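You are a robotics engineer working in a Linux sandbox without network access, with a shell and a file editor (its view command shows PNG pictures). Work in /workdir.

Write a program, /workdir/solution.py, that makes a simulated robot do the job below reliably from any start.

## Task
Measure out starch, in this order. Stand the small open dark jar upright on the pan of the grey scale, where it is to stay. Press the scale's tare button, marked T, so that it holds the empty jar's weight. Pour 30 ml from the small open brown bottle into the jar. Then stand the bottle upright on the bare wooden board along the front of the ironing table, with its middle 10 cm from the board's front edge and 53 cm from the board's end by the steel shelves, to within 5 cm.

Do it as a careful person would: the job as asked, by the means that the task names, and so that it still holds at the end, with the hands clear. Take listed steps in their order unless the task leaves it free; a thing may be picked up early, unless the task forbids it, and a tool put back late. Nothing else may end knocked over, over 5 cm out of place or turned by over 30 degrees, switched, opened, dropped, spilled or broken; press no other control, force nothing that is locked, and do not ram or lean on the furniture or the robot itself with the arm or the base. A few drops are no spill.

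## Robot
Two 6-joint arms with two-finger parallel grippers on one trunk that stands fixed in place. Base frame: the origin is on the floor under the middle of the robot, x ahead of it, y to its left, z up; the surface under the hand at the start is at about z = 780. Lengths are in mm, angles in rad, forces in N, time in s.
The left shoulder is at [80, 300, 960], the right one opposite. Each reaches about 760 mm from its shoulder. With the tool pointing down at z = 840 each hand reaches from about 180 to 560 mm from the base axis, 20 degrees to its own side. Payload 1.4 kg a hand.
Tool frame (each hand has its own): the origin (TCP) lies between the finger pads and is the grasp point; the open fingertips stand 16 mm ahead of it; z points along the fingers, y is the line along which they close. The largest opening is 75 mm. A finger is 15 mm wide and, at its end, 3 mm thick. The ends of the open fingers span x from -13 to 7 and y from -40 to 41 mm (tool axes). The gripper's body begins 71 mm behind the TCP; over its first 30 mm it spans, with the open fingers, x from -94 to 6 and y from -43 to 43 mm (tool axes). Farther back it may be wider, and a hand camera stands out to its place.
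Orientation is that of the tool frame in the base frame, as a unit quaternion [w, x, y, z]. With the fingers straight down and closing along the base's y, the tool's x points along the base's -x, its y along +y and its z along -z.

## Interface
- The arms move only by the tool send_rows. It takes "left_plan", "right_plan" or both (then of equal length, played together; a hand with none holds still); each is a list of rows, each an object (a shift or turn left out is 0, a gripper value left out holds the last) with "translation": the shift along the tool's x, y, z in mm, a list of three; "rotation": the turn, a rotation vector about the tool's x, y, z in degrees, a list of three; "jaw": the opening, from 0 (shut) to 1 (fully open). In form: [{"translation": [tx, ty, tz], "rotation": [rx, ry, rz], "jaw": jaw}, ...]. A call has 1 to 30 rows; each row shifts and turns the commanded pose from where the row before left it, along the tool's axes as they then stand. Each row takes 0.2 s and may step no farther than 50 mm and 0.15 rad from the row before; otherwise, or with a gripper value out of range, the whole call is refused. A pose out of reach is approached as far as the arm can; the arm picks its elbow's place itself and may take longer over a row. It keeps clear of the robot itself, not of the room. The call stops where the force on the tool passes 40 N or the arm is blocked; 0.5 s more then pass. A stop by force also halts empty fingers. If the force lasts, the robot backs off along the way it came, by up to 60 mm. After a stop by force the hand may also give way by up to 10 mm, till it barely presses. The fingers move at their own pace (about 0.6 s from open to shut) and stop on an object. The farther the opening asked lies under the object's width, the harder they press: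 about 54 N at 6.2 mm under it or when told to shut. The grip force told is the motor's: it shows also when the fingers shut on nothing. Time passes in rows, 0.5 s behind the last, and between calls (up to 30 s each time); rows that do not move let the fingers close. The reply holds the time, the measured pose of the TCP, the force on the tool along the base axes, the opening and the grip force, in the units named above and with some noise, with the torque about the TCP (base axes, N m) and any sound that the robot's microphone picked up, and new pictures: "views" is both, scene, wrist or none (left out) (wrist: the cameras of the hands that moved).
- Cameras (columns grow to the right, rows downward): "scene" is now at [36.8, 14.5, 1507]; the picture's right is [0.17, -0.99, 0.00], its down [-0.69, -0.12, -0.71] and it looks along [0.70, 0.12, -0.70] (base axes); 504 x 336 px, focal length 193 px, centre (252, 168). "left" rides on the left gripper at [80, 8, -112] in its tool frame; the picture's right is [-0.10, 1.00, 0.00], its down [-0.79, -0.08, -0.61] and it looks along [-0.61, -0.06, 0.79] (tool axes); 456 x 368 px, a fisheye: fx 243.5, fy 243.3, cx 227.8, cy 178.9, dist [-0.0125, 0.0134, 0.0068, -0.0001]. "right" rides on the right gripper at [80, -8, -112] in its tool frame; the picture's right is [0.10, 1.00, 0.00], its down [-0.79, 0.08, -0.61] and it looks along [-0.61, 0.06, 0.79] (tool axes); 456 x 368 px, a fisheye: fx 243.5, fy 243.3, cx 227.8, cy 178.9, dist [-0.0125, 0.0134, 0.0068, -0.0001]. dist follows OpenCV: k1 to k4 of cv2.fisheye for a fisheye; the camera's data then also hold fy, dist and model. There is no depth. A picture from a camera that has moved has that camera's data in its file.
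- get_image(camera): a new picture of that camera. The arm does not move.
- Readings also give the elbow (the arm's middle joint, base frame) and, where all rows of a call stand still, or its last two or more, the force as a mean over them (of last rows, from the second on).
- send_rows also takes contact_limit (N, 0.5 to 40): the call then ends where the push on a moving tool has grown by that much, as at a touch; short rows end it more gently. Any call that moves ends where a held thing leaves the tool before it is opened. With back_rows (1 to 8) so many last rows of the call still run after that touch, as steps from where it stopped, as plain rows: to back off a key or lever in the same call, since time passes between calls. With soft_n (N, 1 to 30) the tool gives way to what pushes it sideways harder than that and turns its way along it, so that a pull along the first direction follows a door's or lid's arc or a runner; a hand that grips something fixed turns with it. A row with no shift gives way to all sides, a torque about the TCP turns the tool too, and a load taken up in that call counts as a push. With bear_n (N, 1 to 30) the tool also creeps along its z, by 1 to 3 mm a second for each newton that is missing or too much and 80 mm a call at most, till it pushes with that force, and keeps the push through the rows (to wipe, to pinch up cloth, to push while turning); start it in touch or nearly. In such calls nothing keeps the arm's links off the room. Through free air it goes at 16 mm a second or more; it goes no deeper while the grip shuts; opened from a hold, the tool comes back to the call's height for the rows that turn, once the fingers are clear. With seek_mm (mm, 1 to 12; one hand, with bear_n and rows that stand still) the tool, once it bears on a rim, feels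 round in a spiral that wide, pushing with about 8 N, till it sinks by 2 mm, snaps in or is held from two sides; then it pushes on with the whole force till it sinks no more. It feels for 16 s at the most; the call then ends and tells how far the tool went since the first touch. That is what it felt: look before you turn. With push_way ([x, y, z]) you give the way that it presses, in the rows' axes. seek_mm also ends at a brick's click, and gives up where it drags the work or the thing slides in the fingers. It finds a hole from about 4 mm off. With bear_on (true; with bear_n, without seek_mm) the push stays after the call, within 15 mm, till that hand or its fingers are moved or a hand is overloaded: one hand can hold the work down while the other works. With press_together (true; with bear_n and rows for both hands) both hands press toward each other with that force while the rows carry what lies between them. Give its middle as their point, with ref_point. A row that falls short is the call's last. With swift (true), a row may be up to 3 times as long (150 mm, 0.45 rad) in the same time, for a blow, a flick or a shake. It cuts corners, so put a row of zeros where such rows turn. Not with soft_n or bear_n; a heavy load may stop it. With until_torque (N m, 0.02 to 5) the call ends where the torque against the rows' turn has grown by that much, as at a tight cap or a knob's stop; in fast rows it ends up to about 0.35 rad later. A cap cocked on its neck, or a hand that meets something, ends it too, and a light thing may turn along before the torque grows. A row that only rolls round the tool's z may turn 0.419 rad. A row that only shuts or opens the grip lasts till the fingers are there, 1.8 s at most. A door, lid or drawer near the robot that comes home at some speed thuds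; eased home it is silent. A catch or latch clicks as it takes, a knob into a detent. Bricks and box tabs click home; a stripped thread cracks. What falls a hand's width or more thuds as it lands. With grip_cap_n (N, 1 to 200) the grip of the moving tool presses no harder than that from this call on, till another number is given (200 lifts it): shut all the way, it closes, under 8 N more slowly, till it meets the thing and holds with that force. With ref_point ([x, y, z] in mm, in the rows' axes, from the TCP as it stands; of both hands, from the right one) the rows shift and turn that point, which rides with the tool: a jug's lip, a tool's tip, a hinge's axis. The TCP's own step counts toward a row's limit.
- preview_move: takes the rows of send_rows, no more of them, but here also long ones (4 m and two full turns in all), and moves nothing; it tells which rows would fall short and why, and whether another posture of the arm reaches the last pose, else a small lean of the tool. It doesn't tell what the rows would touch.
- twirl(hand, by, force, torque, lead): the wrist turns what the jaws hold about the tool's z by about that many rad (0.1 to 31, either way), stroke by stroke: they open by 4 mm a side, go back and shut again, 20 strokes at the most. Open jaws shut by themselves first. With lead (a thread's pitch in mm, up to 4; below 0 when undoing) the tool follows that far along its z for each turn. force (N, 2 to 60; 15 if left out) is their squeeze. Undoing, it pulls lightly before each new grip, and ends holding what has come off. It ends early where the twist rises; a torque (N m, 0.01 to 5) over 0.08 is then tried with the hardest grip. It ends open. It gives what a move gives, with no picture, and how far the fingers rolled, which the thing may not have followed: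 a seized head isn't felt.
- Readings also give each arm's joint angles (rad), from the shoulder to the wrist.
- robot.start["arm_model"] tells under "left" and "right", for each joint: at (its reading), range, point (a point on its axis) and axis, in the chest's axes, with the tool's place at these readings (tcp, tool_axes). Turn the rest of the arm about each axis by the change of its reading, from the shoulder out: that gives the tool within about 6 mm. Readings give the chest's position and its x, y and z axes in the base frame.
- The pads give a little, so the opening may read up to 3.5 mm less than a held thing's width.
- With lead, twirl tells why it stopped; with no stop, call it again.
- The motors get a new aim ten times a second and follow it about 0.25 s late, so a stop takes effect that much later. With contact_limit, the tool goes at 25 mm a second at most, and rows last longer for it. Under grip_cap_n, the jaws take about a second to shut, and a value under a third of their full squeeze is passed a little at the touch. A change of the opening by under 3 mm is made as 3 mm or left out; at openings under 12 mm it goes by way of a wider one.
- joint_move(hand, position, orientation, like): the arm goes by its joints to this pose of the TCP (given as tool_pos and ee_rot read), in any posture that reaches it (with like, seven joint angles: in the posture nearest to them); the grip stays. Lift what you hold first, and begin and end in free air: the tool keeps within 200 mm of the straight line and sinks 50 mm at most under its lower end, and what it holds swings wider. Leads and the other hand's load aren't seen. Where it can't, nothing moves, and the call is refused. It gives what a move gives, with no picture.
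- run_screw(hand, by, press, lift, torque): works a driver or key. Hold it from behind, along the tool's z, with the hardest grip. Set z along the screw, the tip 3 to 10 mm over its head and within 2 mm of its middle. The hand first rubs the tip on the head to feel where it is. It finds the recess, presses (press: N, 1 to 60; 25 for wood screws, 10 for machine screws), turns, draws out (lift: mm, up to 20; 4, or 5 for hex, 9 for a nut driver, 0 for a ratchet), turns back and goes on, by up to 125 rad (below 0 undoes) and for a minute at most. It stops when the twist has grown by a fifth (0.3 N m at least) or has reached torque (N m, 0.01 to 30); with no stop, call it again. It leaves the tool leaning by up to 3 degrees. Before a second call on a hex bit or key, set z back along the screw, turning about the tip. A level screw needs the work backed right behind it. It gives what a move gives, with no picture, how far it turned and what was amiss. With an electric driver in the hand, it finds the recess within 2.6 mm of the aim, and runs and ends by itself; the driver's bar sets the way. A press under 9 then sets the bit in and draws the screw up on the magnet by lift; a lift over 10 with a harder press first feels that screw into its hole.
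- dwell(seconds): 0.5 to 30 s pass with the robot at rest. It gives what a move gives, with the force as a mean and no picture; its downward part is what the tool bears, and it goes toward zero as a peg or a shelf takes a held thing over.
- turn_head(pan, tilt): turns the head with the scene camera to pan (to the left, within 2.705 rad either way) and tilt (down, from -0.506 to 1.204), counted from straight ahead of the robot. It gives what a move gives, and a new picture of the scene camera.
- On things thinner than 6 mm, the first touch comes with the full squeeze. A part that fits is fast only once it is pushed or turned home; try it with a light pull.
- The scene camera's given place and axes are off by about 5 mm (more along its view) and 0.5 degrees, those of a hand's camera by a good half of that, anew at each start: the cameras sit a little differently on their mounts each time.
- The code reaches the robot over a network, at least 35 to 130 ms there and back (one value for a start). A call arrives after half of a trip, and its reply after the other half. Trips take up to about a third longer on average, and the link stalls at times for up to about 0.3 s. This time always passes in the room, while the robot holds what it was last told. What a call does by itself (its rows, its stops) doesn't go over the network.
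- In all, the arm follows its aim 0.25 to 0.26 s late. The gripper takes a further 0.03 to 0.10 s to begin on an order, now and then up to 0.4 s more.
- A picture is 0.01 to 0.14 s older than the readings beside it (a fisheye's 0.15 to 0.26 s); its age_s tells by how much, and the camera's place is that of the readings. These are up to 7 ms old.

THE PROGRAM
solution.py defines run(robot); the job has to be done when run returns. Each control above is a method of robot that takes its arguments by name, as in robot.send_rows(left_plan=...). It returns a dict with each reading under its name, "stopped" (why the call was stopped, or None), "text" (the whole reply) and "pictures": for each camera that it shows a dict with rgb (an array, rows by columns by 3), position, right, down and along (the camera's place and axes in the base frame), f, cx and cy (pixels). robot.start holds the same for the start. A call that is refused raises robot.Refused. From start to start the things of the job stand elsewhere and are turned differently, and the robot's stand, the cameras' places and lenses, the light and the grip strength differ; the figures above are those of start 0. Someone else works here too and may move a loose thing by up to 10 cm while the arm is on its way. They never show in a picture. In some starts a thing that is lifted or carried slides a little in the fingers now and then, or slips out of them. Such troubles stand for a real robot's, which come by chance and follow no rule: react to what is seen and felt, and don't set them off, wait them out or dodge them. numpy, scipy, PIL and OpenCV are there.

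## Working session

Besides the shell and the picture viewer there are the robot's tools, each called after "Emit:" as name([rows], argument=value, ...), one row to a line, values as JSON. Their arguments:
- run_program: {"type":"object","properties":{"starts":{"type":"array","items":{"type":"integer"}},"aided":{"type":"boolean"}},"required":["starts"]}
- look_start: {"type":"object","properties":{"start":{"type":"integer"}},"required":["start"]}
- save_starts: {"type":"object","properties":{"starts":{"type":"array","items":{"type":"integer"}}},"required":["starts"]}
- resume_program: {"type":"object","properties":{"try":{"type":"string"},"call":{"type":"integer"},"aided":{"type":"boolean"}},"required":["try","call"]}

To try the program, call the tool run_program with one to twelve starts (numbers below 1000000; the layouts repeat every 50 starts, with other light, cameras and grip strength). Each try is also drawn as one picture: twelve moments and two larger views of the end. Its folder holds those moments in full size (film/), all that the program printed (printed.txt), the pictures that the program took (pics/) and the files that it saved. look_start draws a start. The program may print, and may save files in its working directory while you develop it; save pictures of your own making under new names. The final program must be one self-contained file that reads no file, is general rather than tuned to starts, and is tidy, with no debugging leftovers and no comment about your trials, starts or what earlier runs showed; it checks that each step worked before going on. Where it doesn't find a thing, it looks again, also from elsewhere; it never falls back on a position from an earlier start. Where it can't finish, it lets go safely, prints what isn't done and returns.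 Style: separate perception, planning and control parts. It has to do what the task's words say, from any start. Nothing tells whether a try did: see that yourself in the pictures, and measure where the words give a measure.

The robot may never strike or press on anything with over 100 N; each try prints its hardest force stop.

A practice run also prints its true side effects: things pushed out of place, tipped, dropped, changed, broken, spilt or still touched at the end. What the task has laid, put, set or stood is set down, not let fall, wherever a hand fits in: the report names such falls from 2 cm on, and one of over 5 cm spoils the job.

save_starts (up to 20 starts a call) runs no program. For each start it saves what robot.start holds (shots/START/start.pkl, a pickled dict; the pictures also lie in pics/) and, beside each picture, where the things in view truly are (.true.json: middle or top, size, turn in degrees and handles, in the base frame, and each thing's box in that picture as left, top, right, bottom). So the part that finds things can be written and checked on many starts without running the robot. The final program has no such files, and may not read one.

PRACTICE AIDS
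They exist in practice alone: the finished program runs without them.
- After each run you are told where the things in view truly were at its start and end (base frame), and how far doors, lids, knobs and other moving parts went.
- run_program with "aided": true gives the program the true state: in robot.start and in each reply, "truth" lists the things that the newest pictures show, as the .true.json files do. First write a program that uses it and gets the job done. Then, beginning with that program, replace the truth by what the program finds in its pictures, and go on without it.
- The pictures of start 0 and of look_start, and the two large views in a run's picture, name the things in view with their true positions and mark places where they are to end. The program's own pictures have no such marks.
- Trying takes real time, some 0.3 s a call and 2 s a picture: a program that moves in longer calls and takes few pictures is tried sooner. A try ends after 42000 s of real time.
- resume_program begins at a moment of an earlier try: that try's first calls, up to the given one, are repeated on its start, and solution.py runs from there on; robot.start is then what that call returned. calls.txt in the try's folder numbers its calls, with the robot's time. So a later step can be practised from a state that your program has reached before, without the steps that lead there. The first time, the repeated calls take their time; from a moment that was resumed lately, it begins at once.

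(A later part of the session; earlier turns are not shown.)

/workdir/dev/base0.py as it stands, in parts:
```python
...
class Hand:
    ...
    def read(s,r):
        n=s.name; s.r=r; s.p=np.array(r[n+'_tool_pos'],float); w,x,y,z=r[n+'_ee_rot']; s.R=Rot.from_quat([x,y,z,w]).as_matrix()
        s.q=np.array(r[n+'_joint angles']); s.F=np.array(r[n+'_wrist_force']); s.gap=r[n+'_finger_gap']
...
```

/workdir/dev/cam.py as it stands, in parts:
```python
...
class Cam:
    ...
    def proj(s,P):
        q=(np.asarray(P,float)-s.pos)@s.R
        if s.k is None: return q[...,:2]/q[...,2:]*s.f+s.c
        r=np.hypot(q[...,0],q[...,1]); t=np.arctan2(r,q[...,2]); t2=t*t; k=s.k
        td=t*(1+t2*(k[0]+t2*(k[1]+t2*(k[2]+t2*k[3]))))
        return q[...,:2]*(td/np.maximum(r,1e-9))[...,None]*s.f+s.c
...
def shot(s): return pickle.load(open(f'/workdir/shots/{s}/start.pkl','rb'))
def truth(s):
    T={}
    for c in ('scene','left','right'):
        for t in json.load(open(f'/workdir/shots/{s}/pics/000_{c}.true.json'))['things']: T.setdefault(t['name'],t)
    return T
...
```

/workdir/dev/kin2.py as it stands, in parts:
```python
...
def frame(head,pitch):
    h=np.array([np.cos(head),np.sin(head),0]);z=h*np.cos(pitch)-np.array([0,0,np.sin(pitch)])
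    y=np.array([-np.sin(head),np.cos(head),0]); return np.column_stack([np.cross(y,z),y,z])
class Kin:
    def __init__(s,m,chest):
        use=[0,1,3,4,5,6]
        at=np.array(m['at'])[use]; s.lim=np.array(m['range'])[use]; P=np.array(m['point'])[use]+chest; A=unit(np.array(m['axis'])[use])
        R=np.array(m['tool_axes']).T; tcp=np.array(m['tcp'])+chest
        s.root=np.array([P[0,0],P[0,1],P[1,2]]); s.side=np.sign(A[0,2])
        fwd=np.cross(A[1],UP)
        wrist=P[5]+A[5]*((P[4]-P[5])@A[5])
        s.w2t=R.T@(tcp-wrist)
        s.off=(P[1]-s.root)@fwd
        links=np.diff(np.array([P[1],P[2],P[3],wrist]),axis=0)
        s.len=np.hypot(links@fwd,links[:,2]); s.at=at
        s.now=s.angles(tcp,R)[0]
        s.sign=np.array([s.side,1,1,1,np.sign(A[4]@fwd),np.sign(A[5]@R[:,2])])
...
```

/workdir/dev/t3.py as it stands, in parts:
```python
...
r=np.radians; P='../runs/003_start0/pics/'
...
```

View /workdir/v/a.png

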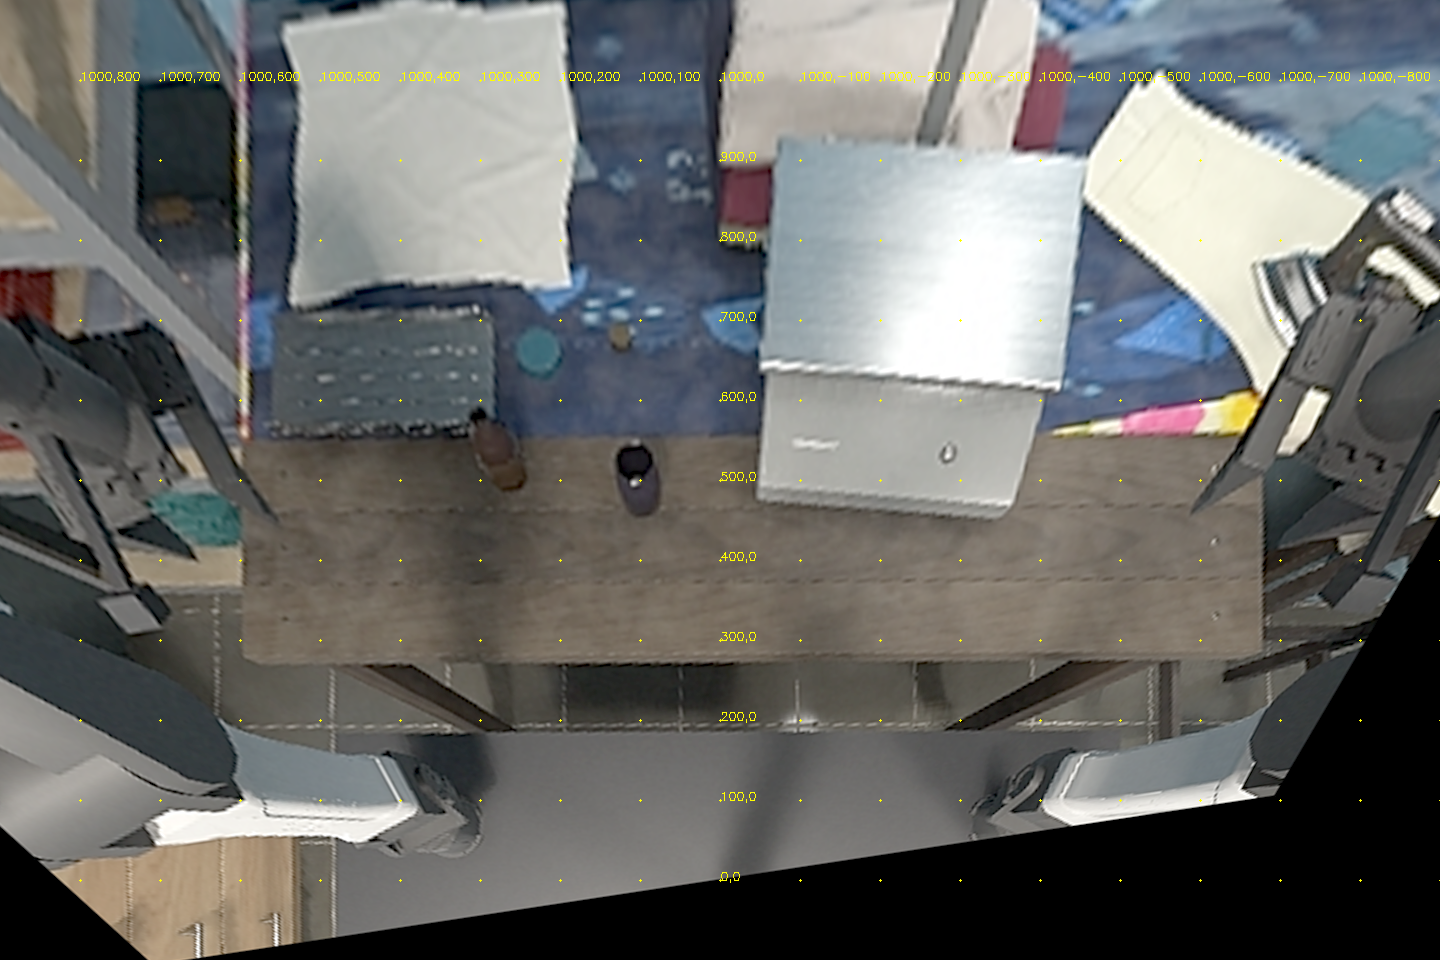

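```bash
cd /workdir; mkdir -p src; cat > src/a_head.py <<'E'
"""Measure out starch: jar on the scale, tare, pour 30 ml, bottle to its place on the board.

Lengths are in mm, angles in rad unless a name says otherwise.  The file has four parts:
shared geometry, perception, planning and control; the job itself is at the end.
"""
from dataclasses import dataclass, replace

import cv2
import numpy as np
from scipy import ndimage
from scipy.optimize import least_squares
from scipy.spatial.transform import Rotation

rad = np.radians
UP = np.array([0.0, 0.0, 1.0])
TABLE_Z = 780.0


class Trouble(Exception):
    """A step that could not be done."""


# ======================================================================================
# Geometry shared by all parts
# ======================================================================================

def unit(v):
    return v / np.maximum(np.linalg.norm(v, axis=-1, keepdims=True), 1e-12)


def turn(vector):
    return Rotation.from_rotvec(vector).as_matrix()


def turn_vector(matrix):
    return Rotation.from_matrix(matrix).as_rotvec()


def angle_between(a, b):
    return float(np.arccos(np.clip(unit(a) @ unit(b), -1.0, 1.0)))


def turn_onto(a, b):
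    """The shortest turn that takes direction a to direction b."""
    return turn(unit(np.cross(a, b)) * angle_between(a, b))


def level(heading):
    return np.array([np.cos(heading), np.sin(heading), 0.0])


@dataclass(frozen=True)
class Pose:
    p: np.ndarray
    R: np.ndarray

    def __matmul__(self, other):
        return Pose(self.p + self.R @ other.p, self.R @ other.R)

    def inverse(self):
        return Pose(-self.R.T @ self.p, self.R.T)

    def apply(self, points):
        return np.asarray(points, float) @ self.R.T + self.p

    def local(self, points):
        return (np.asarray(points, float) - self.p) @ self.R

    def shifted(self, by):
        return Pose(self.p + by, self.R)

    def backed(self, by):
        return self.shifted(-by * self.R[:, 2])

    def toward(self, other, share):
        return Pose(self.p + share * (other.p - self.p), self.R @ turn(share * turn_vector(self.R.T @ other.R)))

    def gap_to(self, other):
        """Distance and angle to another pose."""
        return np.linalg.norm(other.p - self.p), np.linalg.norm(turn_vector(self.R.T @ other.R))

    @property
    def axis(self):
        return self.R[:, 2]


def standing(x, y, z=TABLE_Z):
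    return Pose(np.array([x, y, z], float), np.eye(3))


def aim(heading, pitch):
    """Tool axes with the fingers pitched down from a heading, closing level, the camera below."""
    z = level(heading) * np.cos(pitch) - UP * np.sin(pitch)
    y = np.cross(UP, level(heading))
    return np.column_stack([np.cross(y, z), y, z])


@dataclass(frozen=True)
class Vessel:
    """An open solid of revolution; its pose has the origin in the middle of its foot."""
    name: str
    profile: tuple

    @property
    def height(self):
        return self.profile[-1][1]

    @property
    def radius(self):
        return max(r for r, _ in self.profile)

    @property
    def mouth(self):
        return self.profile[-1][0]

    def surface(self):
        around = level_ring(12)
        return np.concatenate([around * r + UP * z for r, z in self.profile])


def level_ring(count):
    angles = np.arange(count) * 2 * np.pi / count
    return np.column_stack([np.cos(angles), np.sin(angles), np.zeros(count)])


JAR = Vessel("jar", ((22.0, 0.0), (25.0, 15.0), (25.0, 50.0), (23.0, 68.0)))
BOTTLE = Vessel("bottle", ((22.0, 0.0), (24.0, 4.0), (24.0, 35.0), (24.0, 64.0), (19.0, 76.0), (12.0, 84.0), (12.0, 98.0)))

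# The scale's frame: origin in the middle of the pan's top, x to the back, z square to the pan.
PAN_HALF = np.array([110.0, 148.0])
TARE_AT = np.array([-164.0, -60.0, -39.0])
TARE_PUSH = unit(np.array([0.51, 0.0, -0.86]))
DISPLAY_AT = np.array([140.0, 0.0, 270.0])


@dataclass(frozen=True)
class Board:
    """The bare board: its front corner by the shelves and the heading from there to the back."""
    corner: np.ndarray
    heading: float
    depth: float = 285.0

    @property
    def pose(self):
        return Pose(np.array([*self.corner, TABLE_Z]), turn(UP * self.heading))

    def spot(self, from_front, from_end):
        return self.pose.apply([from_front, -from_end, 0.0])


def finger_outline(gap, side):
    """Corners of one finger in the tool frame: a wedge from the palm to the tip."""
    inner = side * gap / 2
    return np.array([[x, inner + side * y, z] for x, y, z in (
        (7, 0, 16), (-13, 0, 16), (7, 3, 16), (-13, 3, 16),
        (6, 0, -70), (6, 25, -70), (-95, 0, -70), (-95, 25, -70))], float)


E
cat > src/c_plan.py <<'E'
# ======================================================================================
# Planning
# ======================================================================================

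class Kinematics:
    """Closed-form kinematics of one arm: a turning base, three pitch joints, a swing and a roll."""

    def __init__(self, model, chest):
        used = [i for i, (low, high) in enumerate(model["range"]) if high > low]
        self.zero = np.array(model["at"])[used]
        self.limits = np.array(model["range"])[used]
        points = np.array(model["point"])[used] + chest
        axes = unit(np.array(model["axis"])[used])
        tool = Pose(np.array(model["tcp"]) + chest, Rotation.from_matrix(np.array(model["tool_axes"]).T).as_matrix())
        wrist = points[5] + axes[5] * ((points[4] - points[5]) @ axes[5])
        ahead = np.cross(axes[1], UP)
        links = np.diff([points[1], points[2], points[3], wrist], axis=0)
        self.root = np.array([points[0, 0], points[0, 1], points[1, 2]])
        self.shoulder_ahead = (points[1] - self.root) @ ahead
        self.lengths = np.hypot(links @ ahead, links[:, 2])
        self.wrist = tool.local(wrist)
        self.signs = np.sign([axes[0, 2], 1, 1, 1, axes[4] @ ahead, axes[5] @ tool.axis])
        self.home = self._solve(tool)[0]

    def _solve(self, pose):
        wrist = pose.apply(self.wrist)
        heading = np.arctan2(wrist[1] - self.root[1], wrist[0] - self.root[0])
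        ahead = level(heading)
        aside = np.array([-ahead[1], ahead[0], 0.0])
        dip = np.arctan2(-pose.axis[2], pose.axis @ ahead)
        swing = np.arcsin(np.clip(pose.axis @ aside, -1.0, 1.0))
        swing_axis = ahead * np.sin(dip) + UP * np.cos(dip)
        roll = np.arctan2(pose.R[:, 1] @ swing_axis, -pose.R[:, 0] @ swing_axis)
        upper, fore, last = self.lengths
        knuckle = wrist - last * (ahead * np.cos(dip) - UP * np.sin(dip))
        shoulder = self.root + self.shoulder_ahead * ahead
        reach = knuckle - shoulder
        span = np.hypot(reach @ ahead, reach[2])
        bend = np.arccos(np.clip((span ** 2 - upper ** 2 - fore ** 2) / (2 * upper * fore), -1.0, 1.0))
        rise = np.arctan2(reach[2], reach @ ahead) + np.arctan2(fore * np.sin(bend), upper + fore * np.cos(bend))
        elbow = shoulder + upper * (ahead * np.cos(rise) + UP * np.sin(rise))
        angles = np.array([heading, -rise, bend, dip + rise - bend, swing, roll])
        return angles, upper + fore - span, (elbow, knuckle, wrist, swing_axis)

    def posture(self, pose):
        return self._solve(pose)[0]

    def room(self, pose):
        """How far a pose lies inside the reach (degrees to a joint's end, or mm of arm to spare), and balls
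        (x, y, z, radius) that cover the forearm and wrist there."""
        angles, spare, (elbow, knuckle, wrist, swing_axis) = self._solve(pose)
        readings = self.zero + self.signs * (angles - self.home)
        slack = np.degrees(np.minimum(readings - self.limits[:, 0], self.limits[:, 1] - readings)).min()
        balls = [[*(elbow + (knuckle - elbow) * share), 38.0] for share in np.linspace(0.0, 1.0, 6)]
        balls += [[*wrist, 36.0], [*(wrist + 50.0 * swing_axis), 38.0], [*((wrist + knuckle) / 2), 36.0]]
        return min(slack, spare), np.array(balls)

    def pose(self, angles):
        heading, droop, bend, cock, swing, roll = angles
        ahead = level(heading)
        wrist = self.root + self.shoulder_ahead * ahead
        for length, dip in zip(self.lengths, np.cumsum([droop, bend, cock])):
            wrist = wrist + length * (ahead * np.cos(dip) - UP * np.sin(dip))
        R = aim(heading, droop + bend + cock) @ turn([-swing, 0.0, 0.0]) @ turn([0.0, 0.0, roll])
        return Pose(wrist - R @ self.wrist, R)

    def heading_to(self, point):
        return np.arctan2(point[1] - self.root[1], point[0] - self.root[0])


def hand_balls(gap):
    """Balls (x, y, z, radius) in the tool frame that cover the fingers, the body and the camera."""
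    balls = []
    for z in np.linspace(-65.0, 14.0, 7):
        share = (16.0 - z) / 81.0
        far = np.interp(z, [-60, -50, -30, 0, 16], [-98, -75, -48, -20, -13])
        thick = 1.5 + 11.0 * share
        for x in np.linspace(far + thick, 6.0 - thick, 2 + int(4 * share)):
            balls += [[x, side * (gap / 2 + thick), z, thick] for side in (-1, 1)]
    for z, half in ((-80.0, max(45.0, gap / 2 + 27.0)), (-100.0, 45.0)):
        balls += [[x, y, z, 11.0] for x in np.linspace(-88.0, -4.0, 6) for y in np.linspace(10 - half, half - 10, 6)]
    balls += [[-44.0, 0.0, z, 31.0] for z in np.linspace(-125.0, -200.0, 4)]
    balls += [[x, 0.0, -125.0, 9.0] for x in np.linspace(-5.0, 60.0, 5)]
    balls += [[83.0, y, -121.0, 18.0] for y in (-8.0, 8.0)]
    return np.array(balls)


def box_distance(points, low, high):
    out = np.maximum(np.asarray(low) - points, points - np.asarray(high))
    return np.linalg.norm(np.maximum(out, 0.0), axis=1) + np.minimum(out.max(axis=1), 0.0)


def vessel_distance(points, vessel, pose):
    local = pose.local(points)
    out = np.column_stack([np.hypot(local[:, 0], local[:, 1]) - vessel.radius, local[:, 2] - vessel.height])
    return np.linalg.norm(np.maximum(out, 0.0), axis=1) + np.minimum(out.max(axis=1), 0.0)


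class Room:
    """What is known of the workplace, and how near a set of balls comes to it."""

    def __init__(self, board, scale, vessels):
        self.board, self.scale, self.vessels = board, scale, dict(vessels)

    def with_vessel(self, vessel, pose):
        return Room(self.board, self.scale, {**self.vessels, vessel: pose})

    def clearance(self, balls, skip=None, floors=True):
        """The least gap to the furniture and to the vessels but one; floors=False leaves out table and pan."""
        points, far = balls[:, :3], 3000.0
        on_board, on_scale = self.board.pose.local(points), self.scale.local(points)
        beside = self.board.pose.local(self.scale.p)[1] - 220.0
        gaps = [
            box_distance(points, [-far, -405.0, 835.0], [162.0, 405.0, 895.0]),
            box_distance(on_board, [self.board.depth, -far, -far], [far, far, 22.0]),
            box_distance(on_board, [self.board.depth, -far, -far], [far, beside, 170.0]),
            box_distance(on_board, [100.0, 15.0, -far], [far, far, far]),
            box_distance(on_scale, [105.0, -110.0, -far], [far, 110.0, 330.0]),
        ]
        slope = (on_scale - TARE_AT) @ -TARE_PUSH
        body = np.maximum(box_distance(on_scale, [-210.0, -162.0, -far], [far, 162.0, 0.0]),
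                          np.minimum(slope, -PAN_HALF[0] - on_scale[:, 0]))
        if floors:
            gaps += [body, box_distance(on_board, [0.0, -far, -far], [far, far, 0.0])]
        else:
            gaps.append(np.where(on_scale[:, 2] > -15.0, far, body))
        gaps += [vessel_distance(points, v, pose) for v, pose in self.vessels.items() if v is not skip]
        return float((np.min(gaps, axis=0) - balls[:, 3]).min())


@dataclass(frozen=True)
class Grip:
    """How a hand holds a vessel by its sides. Flipped, the camera is above and the palm clear of the mouth."""
    pitch: float
    height: float
    flipped: bool = False
    heading: float = 0.0

    def tool_pose(self, foot):
        R = aim(self.heading, self.pitch) @ (np.diag([-1.0, -1.0, 1.0]) if self.flipped else np.eye(3))
        return Pose(foot.p + self.height * foot.axis, turn_onto(UP, foot.axis) @ R)


@dataclass(frozen=True)
class Load:
    """A held vessel and its pose in the tool frame."""
    vessel: Vessel
    pose: Pose


STANDOFF = 95.0
LIFT = 35.0
LEAST_ROOM = 6.0
LEAST_GAP = 8.0


class Planner:
    """Poses and paths for one arm."""

    def __init__(self, kinematics):
        self.kin = kinematics
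        self.open_hand, self.full_hand = hand_balls(75.0), hand_balls(49.0)

    def margins(self, room, pose, load=None, skip=None, resting=False):
        """Room in the joints and gap to the surroundings at a pose. A resting load may touch what it stands on."""
        slack, arm = self.kin.room(pose)
        if slack < 0.0:
            return slack, -np.inf
        hand = self.full_hand if load else self.open_hand
        skip = load.vessel if load else skip
        gap = room.clearance(np.vstack([arm, np.column_stack([pose.apply(hand[:, :3]), hand[:, 3]])]), skip)
        if load:
            skin = (pose @ load.pose).apply(load.vessel.surface())
            gap = min(gap, room.clearance(np.column_stack([skin, np.zeros(len(skin))]), skip, floors=not resting))
        return slack, gap

    def grip_score(self, room, vessel, foot, grip):
        """How safely a grip can be reached, closed and lifted (or lowered, opened and left); below 0 it cannot."""
        at = grip.tool_pose(foot)
        slack, gap = np.inf, np.inf
        for pose in (at, at.backed(STANDOFF), at.backed(STANDOFF / 2), at.shifted(UP * LIFT)):
            slack, gap = np.minimum((slack, gap), self.margins(room, pose, skip=vessel))
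            if slack < LEAST_ROOM or gap < LEAST_GAP:
                return -1.0
        return min(slack - LEAST_ROOM, 16.0) + min(gap - LEAST_GAP, 22.0)

    def best_grip(self, room, vessel, foot, styles):
        """The best (score, grip) of some styles, over all headings. Earlier styles are preferred."""
        outward = self.kin.heading_to(foot.p)
        best = (-1.0, None)
        for rank, style in enumerate(styles):
            usual, offsets = (-70, range(-110, -44, 5)) if style.flipped else (0, range(-90, 91, 10))
            for offset in offsets:
                grip = replace(style, heading=outward + rad(offset))
                score = self.grip_score(room, vessel, foot, grip)
                if score >= 0.0:
                    score = max(score + 12.0 - 1.5 * rank - 0.08 * abs(offset - usual), 0.0)
                    best = max(best, (score, grip), key=lambda entry: entry[0])
        return best

    def sweep(self, start, goal, count):
        """Poses from start to goal with all joints moving evenly."""
        first, last = self.kin.posture(start), self.kin.posture(goal)
        return [self.kin.pose(first + (last - first) * share) for share in np.linspace(0.0, 1.0, count)]

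    def route(self, room, start, goal, load=None, skip=None, most_tilt=np.pi):
        """The poses to sweep through on the way to a goal: straight there if that is clear, else over the top."""
        def raised(pose, by):
            for inward in (0.0, 40.0, 80.0, 120.0):
                high = pose.shifted(UP * by - inward * level(self.kin.heading_to(pose.p)))
                if self.kin.room(high)[0] >= LEAST_ROOM:
                    return high
            return pose

        def least_gap(stops):
            least = np.inf
            for a, b in zip(stops, stops[1:]):
                for pose in self.sweep(a, b, 12):
                    if load and angle_between((pose @ load.pose).axis, UP) > most_tilt:
                        return -np.inf
                    allowance = max(0.0, 18.0 - 0.25 * min(start.gap_to(pose)[0], goal.gap_to(pose)[0]))
                    least = min(least, self.margins(room, pose, load, skip)[1] + allowance)
            return least

        best = (-np.inf, None)
        for top in (0.0, 880.0, 920.0, 960.0, 1000.0, 1040.0, 1080.0):
            stops = [start] + [raised(end, top - end.p[2]) for end in (start, goal) if top > end.p[2] + 10.0] + [goal]
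            best = max(best, (least_gap(stops), stops), key=lambda entry: entry[0])
            if best[0] >= 28.0:
                break
        if best[0] < LEAST_GAP:
            raise Trouble("there is no clear way for the arm")
        return best[1][1:]


@dataclass(frozen=True)
class Pour:
    """The tool's pose for each tilt of the held bottle, with the lip kept over one place."""
    load: Load
    side: float
    heading: float
    lip: np.ndarray

    def tool_pose(self, tilt):
        axis = self.load.pose.axis
        ahead = unit(UP - axis * axis[2])
        spout = ahead * np.cos(self.side) + np.cross(axis, ahead) * np.sin(self.side)
        axis_now = level(self.heading) * np.sin(tilt) + UP * np.cos(tilt)
        spout_now = level(self.heading) * np.cos(tilt) - UP * np.sin(tilt)
        R = (np.column_stack([spout_now, np.cross(axis_now, spout_now), axis_now])
             @ np.column_stack([spout, np.cross(axis, spout), axis]).T)
        lip = self.load.pose.p + axis * BOTTLE.height + spout * BOTTLE.mouth
        return Pose(self.lip - R @ lip, R)


POUR_TILTS = rad([52.0, 70.0, 85.0, 100.0])
LIP_ABOVE = 24.0
LIP_BEFORE = 5.0


def pour_over(load, side, heading, jar):
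    mouth = jar.apply(UP * JAR.height)
    return Pour(load, side, heading, mouth + UP * LIP_ABOVE - level(heading) * LIP_BEFORE)


def plan_pour(planner, room, load):
    """The way of pouring that keeps the hand farthest from the jar and the joints from their ends."""
    jar = room.vessels[JAR]
    best = (-np.inf, None)
    for side in rad(np.arange(20, 81, 10)):
        for offset in rad(np.arange(-130, -69, 10)):
            pour = pour_over(load, side, planner.kin.heading_to(jar.p) + offset, jar)
            slack, gap = np.min([planner.margins(room, pour.tool_pose(tilt), skip=BOTTLE) for tilt in POUR_TILTS], axis=0)
            best = max(best, (min(slack, gap + 4.0) + 0.1 * min(slack, 25.0), pour), key=lambda entry: entry[0])
    if best[0] < LEAST_ROOM:
        raise Trouble("the jar stands where the arm cannot pour into it")
    return best[1]


E
cat > dev/t9.py <<'E'
import pickle,sys,time
exec(open('../src/a_head.py').read()+open('../src/c_plan.py').read())
from cam import shot,truth
np.set_printoptions(precision=1,suppress=True,linewidth=150)
def room_of(T):
    b=T['bare front board']['top']; board=Board(np.array([b[0]-140,b[1]+630.]),0.)
    p=T['laundry scale pan']; scale=Pose(np.array(p['top']),turn(UP*rad(p['yaw']+90))@turn([0,-rad(T['laundry scale']['tilt']),0]))
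    return Room(board,scale,{JAR:standing(*T['small dark jar']['centre'][:2]),BOTTLE:standing(*T['brown starch bottle']['centre'][:2])})
d=shot(0); P={h:Planner(Kinematics(d['arm_model'][h],np.array(d['chest position']))) for h in('left','right')}
if __name__=='__main__':
  for h in P:
    k=P[h].kin; a=k.home+np.random.uniform(-.5,.5,6); print(k.posture(k.pose(a))-a)
  for s in range(30):
    T=truth(s); room=room_of(T); t=time.time()
    if 'laundry scale tare button' in T: tb=room.scale.local(T['laundry scale tare button']['centre'])
    f=lambda r:'%4.0f'%r[0]+(' p%2.0f h%4.0f'%(np.degrees(r[1].pitch),np.degrees(r[1].heading)) if r[1] else ' '*10)
    steep=lambda h:[Grip(rad(p),h) for p in(60,70,50,80,42)]
    a=P['right'].best_grip(room,JAR,room.vessels[JAR],[Grip(rad(p),44) for p in(45,40)])
    b=P['left'].best_grip(room,JAR,room.vessels[JAR],steep(44))
    onpan=room.scale@standing(-45,-20,0); room2=room.with_vessel(JAR,onpan)
    c=P['right'].best_grip(room,JAR,Pose(onpan.p,np.eye(3)),[Grip(rad(p),44) for p in(45,)])
    e=P['left'].best_grip(room2,BOTTLE,room.vessels[BOTTLE],steep(48))
    goal=Pose(room.board.spot(100,530),np.eye(3))
    g=P['right'].best_grip(room2,BOTTLE,goal,[Grip(rad(48),43,True)])
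    load=Load(BOTTLE,Grip(rad(48),43,True).tool_pose(goal).inverse()@goal)
    try:
        po=plan_pour(P['right'],room2,load); m=np.min([P['right'].margins(room2,po.tool_pose(t),skip=BOTTLE) for t in POUR_TILTS],axis=0); ps='%.0f %.0f %s'%(np.degrees(po.side),np.degrees(po.heading),m)
    except Trouble: ps='none'
    print(s,tb,'jarR',f(a),'jarL',f(b),'pan',f(c),'botL',f(e),'goalR',f(g),'pour',ps,'%.1fs'%(time.time()-t))
E
cd dev; python3 t9.py
```

```text
[ 0. -0.  0.  0.  0.  0.]
[-0. -0. -0.  0. -0.  0.]
0 [-163.7  -60.3  -39.5] jarR   49 p45 h  45 jarL   48 p60 h -26 pan   48 p45 h   8 botL   50 p60 h  -5 goalR   20 p48 h -25 pour none 0.3s
1 [-163.   -59.3  -41.3] jarR   24 p45 h -28 jarL   40 p60 h -46 pan   49 p45 h  13 botL   48 p60 h -53 goalR   -1           pour none 0.2s
2 [-163.7  -60.3  -39.5] jarR   31 p45 h -10 jarL   33 p60 h -11 pan   48 p45 h  13 botL   50 p60 h   7 goalR   -1           pour none 0.2s
3 [-163.7  -60.3  -39.5] jarR   49 p45 h  51 jarL   45 p60 h  12 pan   48 p45 h   8 botL   50 p60 h -18 goalR   20 p48 h -25 pour none 0.3s
4 [-164.2  -59.8  -40.6] jarR   49 p45 h  44 jarL   48 p60 h -31 pan   -1           botL   50 p60 h  -4 goalR   38 p48 h -24 pour none 0.3s
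5 [-164.2  -59.8  -40.6] jarR   46 p45 h  12 jarL   48 p60 h -38 pan   48 p45 h  13 botL   50 p60 h   5 goalR   -1           pour none 0.3s
6 [-164.2  -59.8  -40.6] jarR   -1           jarL   24 p50 h -36 pan   48 p45 h  13 botL   50 p60 h  -6 goalR   -1           pour none 0.2s
7 [-162.8  -59.4  -41.3] jarR   37 p45 h -25 jarL   41 p60 h -28 pan   49 p45 h  16 botL   48 p60 h -52 goalR   -1           pour none 0.2s
8 [-163.7  -60.3  -39.5] jarR   49 p45 h  52 jarL   48 p60 h -15 pan   48 p45 h  18 botL   50 p60 h   2 goalR   -1           pour none 0.3s
9 [-164.1  -60.8  -39.6] jarR   -1           jarL   43 p60 h -76 pan   -1           botL   50 p60 h   9 goalR   34 p48 h -16 pour none 0.2s
10 [-163.7  -60.3  -39.5] jarR   32 p45 h -13 jarL   45 p60 h -70 pan   48 p45 h  15 botL   50 p60 h   3 goalR   -1           pour none 0.3s
11 [-163.1  -60.8  -39.7] jarR   48 p40 h  47 jarL   43 p60 h  34 pan   -1           botL   50 p60 h  -4 goalR   34 p48 h -16 pour none 0.2s
12 [-163.7  -60.3  -39.5] jarR   47 p45 h  41 jarL   48 p60 h -29 pan   48 p45 h  15 botL   50 p60 h  16 goalR   -1           pour none 0.3s
13 [-163.7  -60.3  -39.5] jarR   12 p40 h  41 jarL   40 p60 h   3 pan   48 p45 h  12 botL   50 p60 h  -7 goalR   34 p48 h -16 pour none 0.2s
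14 [-163.   -59.3  -40.3] jarR   44 p40 h  -2 jarL   46 p60 h  -1 pan   49 p45 h  16 botL   46 p60 h  67 goalR   -1           pour none 0.2s
15 [-163.7  -60.3  -39.5] jarR   49 p45 h  46 jarL   48 p60 h -34 pan   48 p45 h   8 botL   49 p60 h -10 goalR   20 p48 h -25 pour none 0.3s
16 [-163.7  -60.3  -39.5] jarR   -1           jarL   27 p60 h -72 pan   48 p45 h  18 botL   49 p60 h  30 goalR   -1           pour none 0.2s
17 [-163.1  -61.   -40.5] jarR   45 p45 h  -1 jarL   48 p60 h -28 pan   48 p45 h  15 botL   50 p60 h   9 goalR   -1           pour none 0.3s
18 [-164.4  -59.6  -40.4] jarR   35 p40 h   5 jarL   36 p60 h  -5 pan   48 p45 h   8 botL   50 p60 h -20 goalR   38 p48 h -24 pour none 0.2s
19 [-163.7  -60.3  -39.5] jarR   -1           jarL   34 p50 h -74 pan   48 p45 h  12 botL   50 p60 h -23 goalR   34 p48 h -16 pour none 0.2s
20 [-163.7  -60.3  -39.5] jarR   44 p40 h -13 jarL   47 p60 h -27 pan   48 p45 h   8 botL   50 p60 h -14 goalR   38 p48 h -24 pour none 0.2s
21 [-162.7  -61.4  -41.3] jarR   -1           jarL   -1           pan   49 p45 h  10 botL   48 p70 h -29 goalR   20 p48 h -25 pour none 0.2s
22 [-164.2  -60.8  -40.6] jarR   49 p45 h  47 jarL   48 p60 h -23 pan   48 p45 h  13 botL   50 p60 h  14 goalR   -1           pour none 0.3s
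23 [-163.1  -59.8  -39.7] jarR   -1           jarL   45 p70 h -17 pan   48 p45 h  13 botL   50 p60 h -15 goalR   -1           pour none 0.2s
24 [-163.7  -60.3  -39.5] jarR   49 p45 h  43 jarL   48 p60 h -23 pan   48 p45 h   8 botL   50 p60 h   2 goalR   38 p48 h -24 pour none 0.3s
25 [-163.7  -60.3  -39.5] jarR   -1           jarL   -1           pan   48 p45 h  15 botL   48 p60 h -46 goalR   -1           pour none 0.2s
26 [-163.   -61.2  -40.3] jarR   49 p45 h  56 jarL   48 p60 h -12 pan   48 p45 h  23 botL   50 p60 h   9 goalR   -1           pour none 0.3s
27 [-163.7  -60.3  -39.5] jarR   48 p40 h  49 jarL   48 p60 h -15 pan   48 p45 h  12 botL   50 p60 h  13 goalR   34 p48 h -16 pour none 0.3s
28 [-164.1  -60.8  -39.6] jarR   49 p45 h  47 jarL   48 p60 h -26 pan   48 p45 h   9 botL   50 p60 h  -1 goalR   -1           pour none 0.3s
29 [-163.4  -59.5  -39.5] jarR   49 p45 h  51 jarL   48 p60 h -27 pan   48 p45 h  14 botL   50 p60 h  -1 goalR   -1           pour none 0.3s
```

```bash
cd /workdir/dev; cat > zoom.py <<'E'
import sys,cv2,numpy as np
from PIL import Image
def zoom(f,box,k,gamma=.7,grid=10,rot=False):
    a=np.array(Image.open(f).convert('RGB')); x0,y0,x1,y1=box
    im=cv2.resize(a[y0:y1,x0:x1],None,fx=k,fy=k,interpolation=cv2.INTER_CUBIC); im=((im/255.)**gamma*255).astype('u1')
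    for x in range(-(-x0//grid)*grid,x1,grid):
        for y in range(-(-y0//grid)*grid,y1,grid):
            p=(int((x-x0+.5)*k),int((y-y0+.5)*k)); cv2.circle(im,p,1,(255,0,0),-1)
            if y-y0<grid and x%(2*grid)==0: cv2.putText(im,str(x),(p[0]-10,p[1]+12),0,.4,(255,255,0))
            if x-x0<grid and y%(2*grid)==0: cv2.putText(im,str(y),p,0,.4,(255,255,0))
    return im
def sheet(ims,cols,out):
    h=max(i.shape[0] for i in ims);w=max(i.shape[1] for i in ims); W=np.zeros((h*(-(-len(ims)//cols)),w*cols,3),'u1')
    for k,i in enumerate(ims): W[h*(k//cols):h*(k//cols)+i.shape[0],w*(k%cols):w*(k%cols)+i.shape[1]]=i
    Image.fromarray(W).save(out)
E
python3 -c "
from zoom import *
P='../runs/003_start0/pics/'
sheet([zoom(P+'050_left.png',(20,0,250,150),3,1),zoom(P+'047_left.png',(130,50,360,250),3,1),zoom('../shots/0/pics/000_right.png',(160,130,440,330),2.5,1),zoom(P+'041_scene.png',(325,70,504,275),3,1)],2,'../v/a.png')"
```

```text
(no output)
```

View /workdir/v/a.png

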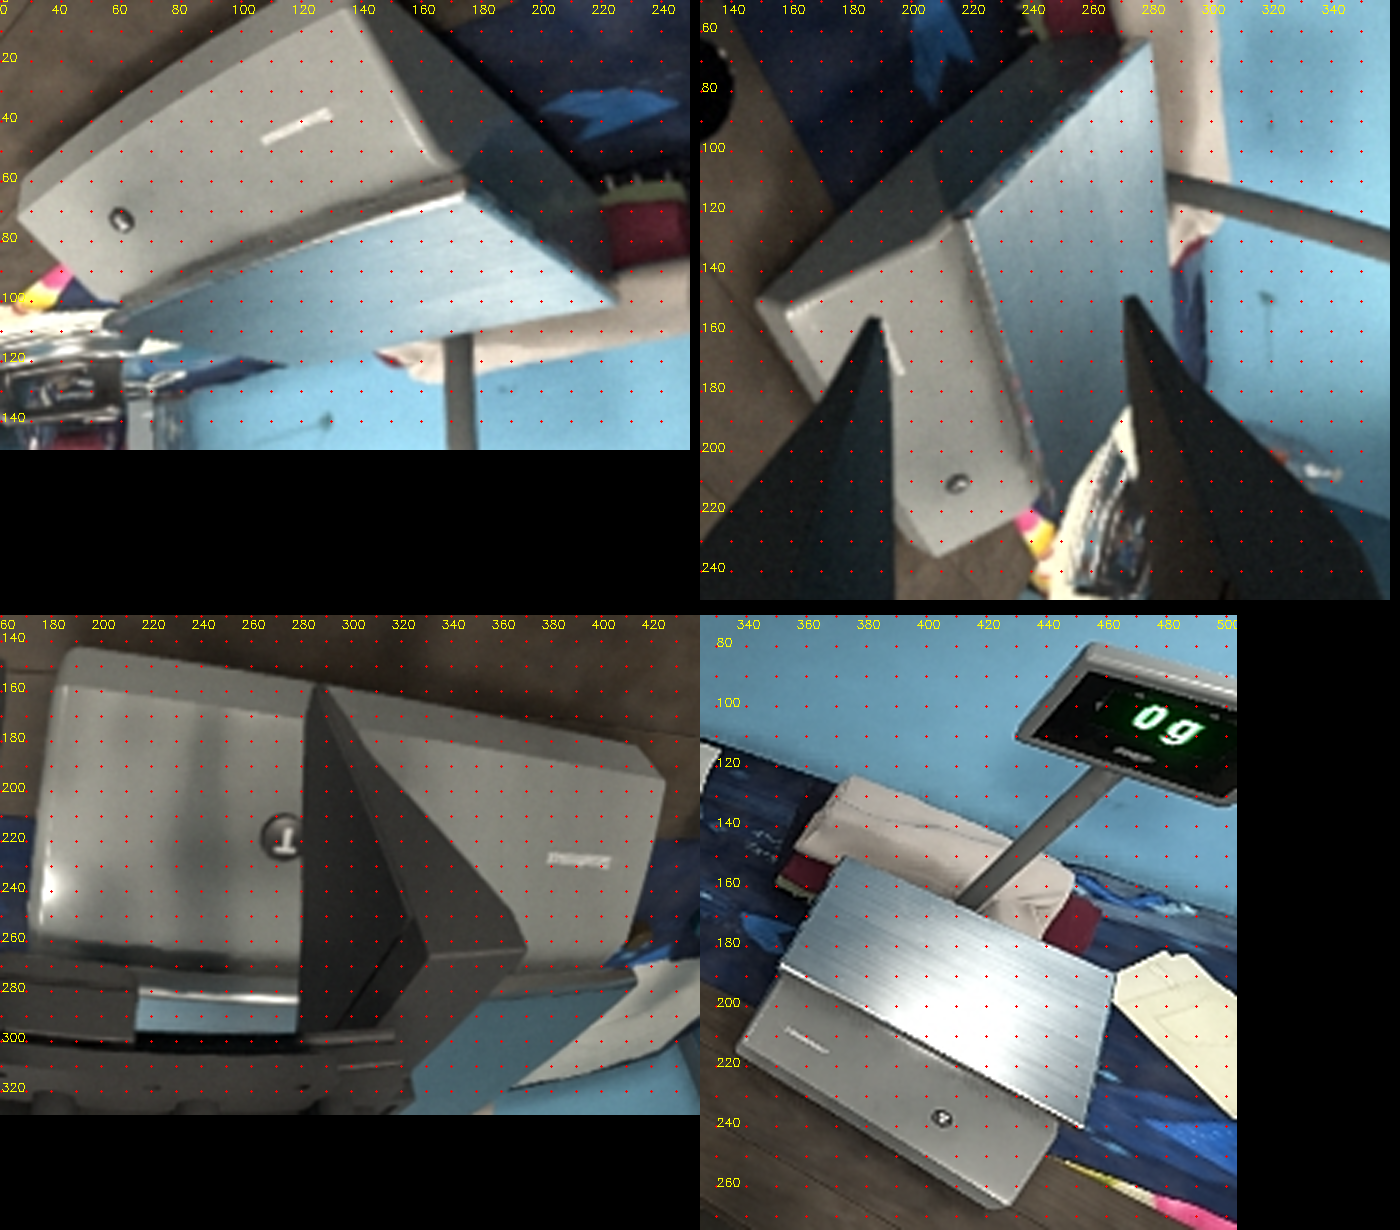

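```bash
cd /workdir/dev; cat > t10.py <<'E'
from cam import *
from zoom import *
from scipy.optimize import least_squares
np.set_printoptions(precision=1,suppress=True,linewidth=150)
P='../runs/003_start0/pics/'
obs={P+'050_left':dict(FL=(174,64),RL=(224,101),FR=(54,106),SL=(139,3),SR=(25,72),BR=(29,58),T=(60,73.5)),
P+'047_left':dict(FL=(220,122),RL=(280,64),BL=(148,150),SL=(157,155),SR=(208,236),T=(215,211.5)),
'../shots/0/pics/000_right':dict(BR=(187,143),SR=(183,158),BL=(415,183),SL=(425,196),FL=(413,279),T=(272.5,219)),
P+'041_scene':dict(FL=(351,187),RL=(374,148),RR=(463,190),FR=(452,241),SL=(336,211),BL=(337,216),SR=(427,266),T=(405,238),DTL=(454,80),DBL=(430,110),DBR=(498,134))}
S=Rot.from_euler('ZY',[-5,-3],degrees=True).as_matrix(); O=np.array([641,-206,893.])
def model(x):
    a1,a2,b,w,f,h1,f0,h0=x[:8]
    return dict(FL=[a1,b,0],FR=[a1,-b,0],RL=[a2,b,0],RR=[a2,-b,0],SL=[f,w,h1],SR=[f,-w,h1],BL=[f0,w,h0],BR=[f0,-w,h0],T=[-164,-60.3,-39.8],DTL=[x[8],x[9],x[10]],DBL=[x[11],x[9],x[12]],DBR=[x[11],-x[9],x[12]])
cams={f:load(f) for f in obs}
def res(x):
    M=model(x); r=[]
    for i,(f,o) in enumerate(obs.items()):
        c=load(f) if 0 else cams[f]; d=x[13+6*i:19+6*i]; p0,R0=c.pos,c.R; c.pos=p0+d[:3]; c.R=Rot.from_rotvec(d[3:]).as_matrix()@R0
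        for k,uv in o.items(): r+=list(c.proj(O+S@np.array(M[k]))-uv)
        c.pos,c.R=p0,R0; r+=list(d[:3]/(5 if 'scene' in f else 8))+list(d[3:]/(0.01 if 'scene' in f else .05))
    return np.r_[r,(x[0]+x[1])/5,(x[8]-150)/10,(x[11]-140)/10]
x=np.r_[-118,118,160,155,-198,-65,-198,-100,150,80,320,140,230,np.zeros(24)]
s=least_squares(res,x,loss='soft_l1'); print(s.x[:13],np.sqrt((s.fun**2).mean()))
for i in range(4): d=s.x[13+6*i:19+6*i]; print(d[:3],np.degrees(d[3:]))
sheet([zoom(P+'047_left.png',(330,60,440,160),6,1),zoom(P+'050_left.png',(140,190,240,260),6,1)],2,'../v/a.png')
E
python3 t10.py
```

```text
[-111.1  112.6  157.1  147.5 -199.6  -63.9 -199.8  -91.7  153.    87.3  310.7  141.6  213.2] 0.7637809860546452
[-10.5  -3.2   2.2] [-1.7 -1.   0.6]
[-4.6  0.1 -2.8] [-1.6 -0.5  0.6]
[-2.7  3.4 -3.5] [ 0.1 -1.  -0.7]
[-0.4 -0.2 -2.3] [ 0.2  0.5 -0.2]
```

```bash
cd /workdir; python3 - <<'E'
import re
s=open('src/c_plan.py').read()
s=s.replace("""[far, far, 22.0]""","[far, far, 12.0]")
s=s.replace("""        body = np.maximum(box_distance(on_scale, [-210.0, -162.0, -far], [far, 162.0, 0.0]),
                          np.minimum(slope, -PAN_HALF[0] - on_scale[:, 0]))
""","""        body = np.maximum(box_distance(on_scale, [BODY_FRONT, -BODY_HALF, -far], [far, BODY_HALF, -14.0]), slope)
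        pan = box_distance(on_scale, [*-PAN_HALF, -14.0], [*PAN_HALF, 0.0])
""")
s=s.replace("""        if floors:
            gaps += [body, box_distance(on_board, [0.0, -far, -far], [far, far, 0.0])]
        else:
            gaps.append(np.where(on_scale[:, 2] > -15.0, far, body))
""","""        gaps.append(body)
        if floors:
            gaps += [pan, box_distance(on_board, [0.0, -far, -far], [far, far, 0.0])]
""")
s=s.replace("for side in rad(np.arange(20, 81, 10)):","for side in -rad(np.arange(20, 81, 10)):")
s=s.replace("range(-110, -44, 5)","range(-130, -44, 5)")
open('src/c_plan.py','w').write(s)
s=open('src/a_head.py').read()
s=s.replace("PAN_HALF = np.array([110.0, 148.0])","PAN_HALF = np.array([112.0, 157.0])\nBODY_FRONT, BODY_HALF = -200.0, 148.0")
s=s.replace("DISPLAY_AT = np.array([140.0, 0.0, 270.0])","DISPLAY_AT = np.array([147.0, 0.0, 262.0])")
open('src/a_head.py','w').write(s)
s=open('dev/t9.py').read()
s=s.replace("standing(-45,-20,0)","standing(-55,-40,0)")
s=s.replace("    g=P['right'].best_grip(room2,BOTTLE,goal,[Grip(rad(48),43,True)])","    g=P['right'].best_grip(room2,BOTTLE,goal,[Grip(rad(48),43,True)]); g2=P['right'].best_grip(room2,BOTTLE,goal.shifted([20,0,0]),[Grip(rad(48),43,True)])")
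s=s.replace("f(g),'pour'","f(g),f(g2),goal.p[:2],'pour'").replace("print(s,tb,","print(s,")
open('dev/t9.py','w').write(s)
E
cd dev; python3 t9.py
```

```text
[-0.  0.  0. -0.  0. -0.]
[ 0. -0.  0. -0.  0. -0.]
0 jarR   49 p45 h  45 jarL   48 p60 h -26 pan   49 p45 h   6 botL   50 p60 h  -5 goalR   20 p48 h -25   41 p48 h -22 [370.  70.] pour -30 -104 [28.8 25. ] 0.4s
1 jarR   34 p45 h -28 jarL   48 p60 h -36 pan   49 p45 h  12 botL   48 p60 h -53 goalR   -1             34 p48 h -13 [370. 120.] pour -30 -88 [27. 25.] 0.3s
2 jarR   42 p45 h -10 jarL   46 p60 h -11 pan   48 p45 h  12 botL   50 p60 h   7 goalR   -1             34 p48 h -13 [370. 120.] pour -30 -88 [27.1 25.3] 0.3s
3 jarR   49 p45 h  51 jarL   45 p60 h  12 pan   49 p45 h   6 botL   50 p60 h -18 goalR   20 p48 h -25   41 p48 h -22 [370.  70.] pour -30 -104 [28.8 25. ] 0.3s
4 jarR   49 p45 h  44 jarL   48 p60 h -31 pan   43 p45 h   6 botL   50 p60 h  -4 goalR   38 p48 h -24   35 p48 h -21 [420.  70.] pour -50 -104 [21.6 14.6] 0.4s
5 jarR   48 p45 h  32 jarL   48 p60 h -38 pan   48 p45 h  11 botL   50 p60 h   5 goalR   -1             34 p48 h -13 [370. 120.] pour -40 -99 [26.7 20. ] 0.4s
6 jarR   32 p40 h -11 jarL   37 p50 h -26 pan   48 p45 h  12 botL   50 p60 h  -6 goalR   -1             34 p48 h -13 [370. 120.] pour -30 -88 [27.1 25.3] 0.3s
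7 jarR   44 p45 h -25 jarL   48 p60 h -38 pan   49 p45 h  14 botL   48 p60 h -52 goalR   -1             34 p48 h -13 [370. 120.] pour -30 -96 [28.7 24.9] 0.3s
8 jarR   49 p45 h  52 jarL   48 p60 h -15 pan   48 p45 h  17 botL   50 p60 h   2 goalR   -1             27 p48 h -10 [370. 170.] pour -30 -83 [24.6 25.4] 0.3s
9 jarR   36 p45 h  -2 jarL   46 p60 h -56 pan   37 p45 h  10 botL   50 p60 h   9 goalR   34 p48 h -16   33 p48 h -17 [420. 120.] pour -50 -100 [15.6 14.7] 0.3s
10 jarR   44 p45 h  -3 jarL   47 p60 h -40 pan   48 p45 h  13 botL   50 p60 h   3 goalR   -1             -1           [320. 120.] pour -30 -97 [36.2 25.1] 0.4s
11 jarR   48 p40 h  47 jarL   43 p60 h  34 pan   38 p45 h  10 botL   50 p60 h  -4 goalR   34 p48 h -16   33 p48 h -17 [420. 120.] pour -50 -100 [16.9 14.7] 0.3s
12 jarR   49 p45 h  51 jarL   48 p60 h -29 pan   48 p45 h  13 botL   50 p60 h  16 goalR   -1             -1           [320. 120.] pour -30 -97 [36.2 25.1] 0.4s
13 jarR   22 p40 h  41 jarL   47 p60 h  -7 pan   48 p45 h  11 botL   50 p60 h  -7 goalR   34 p48 h -16   33 p48 h -17 [420. 120.] pour -40 -89 [19.5 20.1] 0.3s
14 jarR   47 p45 h  18 jarL   48 p60 h -21 pan   49 p45 h  14 botL   46 p60 h  67 goalR   -1             -1           [320. 120.] pour -30 -96 [38.4 24.9] 0.3s
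15 jarR   49 p45 h  46 jarL   48 p60 h -34 pan   49 p45 h   6 botL   50 p60 h -20 goalR   20 p48 h -25   41 p48 h -22 [370.  70.] pour -30 -104 [28.8 25. ] 0.3s
16 jarR   15 p40 h  -7 jarL   36 p60 h -62 pan   48 p45 h  17 botL   49 p60 h  30 goalR   -1             27 p48 h -10 [370. 170.] pour -30 -83 [24.6 25.4] 0.3s
17 jarR   48 p45 h  39 jarL   48 p60 h -28 pan   48 p45 h  13 botL   50 p60 h   9 goalR   -1             34 p48 h -13 [370. 120.] pour -30 -97 [35.9 25.2] 0.4s
18 jarR   42 p40 h   5 jarL   45 p60 h  -5 pan   49 p45 h   7 botL   50 p60 h -20 goalR   38 p48 h -24   35 p48 h -21 [420.  70.] pour -50 -103 [21.8 14.5] 0.3s
19 jarR   -1           jarL   38 p50 h -84 pan   48 p45 h  11 botL   50 p60 h -23 goalR   34 p48 h -16   33 p48 h -17 [420. 120.] pour -40 -89 [19.5 20.1] 0.2s
20 jarR   47 p45 h  17 jarL   48 p60 h -27 pan   49 p45 h   6 botL   50 p60 h -14 goalR   38 p48 h -24   35 p48 h -21 [420.  70.] pour -40 -104 [20.3 19.7] 0.3s
21 jarR   27 p45 h -15 jarL   30 p60 h -15 pan   49 p45 h   8 botL   48 p70 h -29 goalR   20 p48 h -25   41 p48 h -22 [370.  70.] pour -30 -102 [29.7 24.8] 0.3s
22 jarR   49 p45 h  47 jarL   48 p60 h -23 pan   48 p45 h  11 botL   50 p60 h  14 goalR   -1             34 p48 h -13 [370. 120.] pour -40 -99 [26. 20.] 0.3s
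23 jarR   -1           jarL   46 p60 h -27 pan   48 p45 h  11 botL   50 p60 h -15 goalR   -1             34 p48 h -13 [370. 120.] pour -40 -99 [28. 20.] 0.3s
24 jarR   49 p45 h  43 jarL   48 p60 h -23 pan   49 p45 h   6 botL   50 p60 h   2 goalR   38 p48 h -24   35 p48 h -21 [420.  70.] pour -40 -104 [20.3 19.7] 0.3s
25 jarR    8 p40 h -28 jarL   33 p60 h -71 pan   48 p45 h  13 botL   48 p60 h -46 goalR   -1             -1           [320. 120.] pour -30 -97 [36.2 25.1] 0.2s
26 jarR   49 p45 h  56 jarL   48 p60 h -12 pan   48 p45 h  21 botL   50 p60 h   9 goalR   -1             -1           [320. 170.] pour -30 -89 [36.3 25. ] 0.3s
27 jarR   48 p40 h  49 jarL   48 p60 h -15 pan   48 p45 h  11 botL   50 p60 h  13 goalR   34 p48 h -16   33 p48 h -17 [420. 120.] pour -40 -89 [19.5 20.1] 0.3s
28 jarR   49 p45 h  47 jarL   48 p60 h -26 pan   48 p45 h   7 botL   50 p60 h  -1 goalR   -1             -1           [320.  70.] pour -30 -103 [31.6 25.1] 0.3s
29 jarR   49 p45 h  51 jarL   48 p60 h -27 pan   48 p45 h  12 botL   50 p60 h  -1 goalR   -1             34 p48 h -13 [370. 120.] pour -30 -88 [27.  25.3] 0.3s
```

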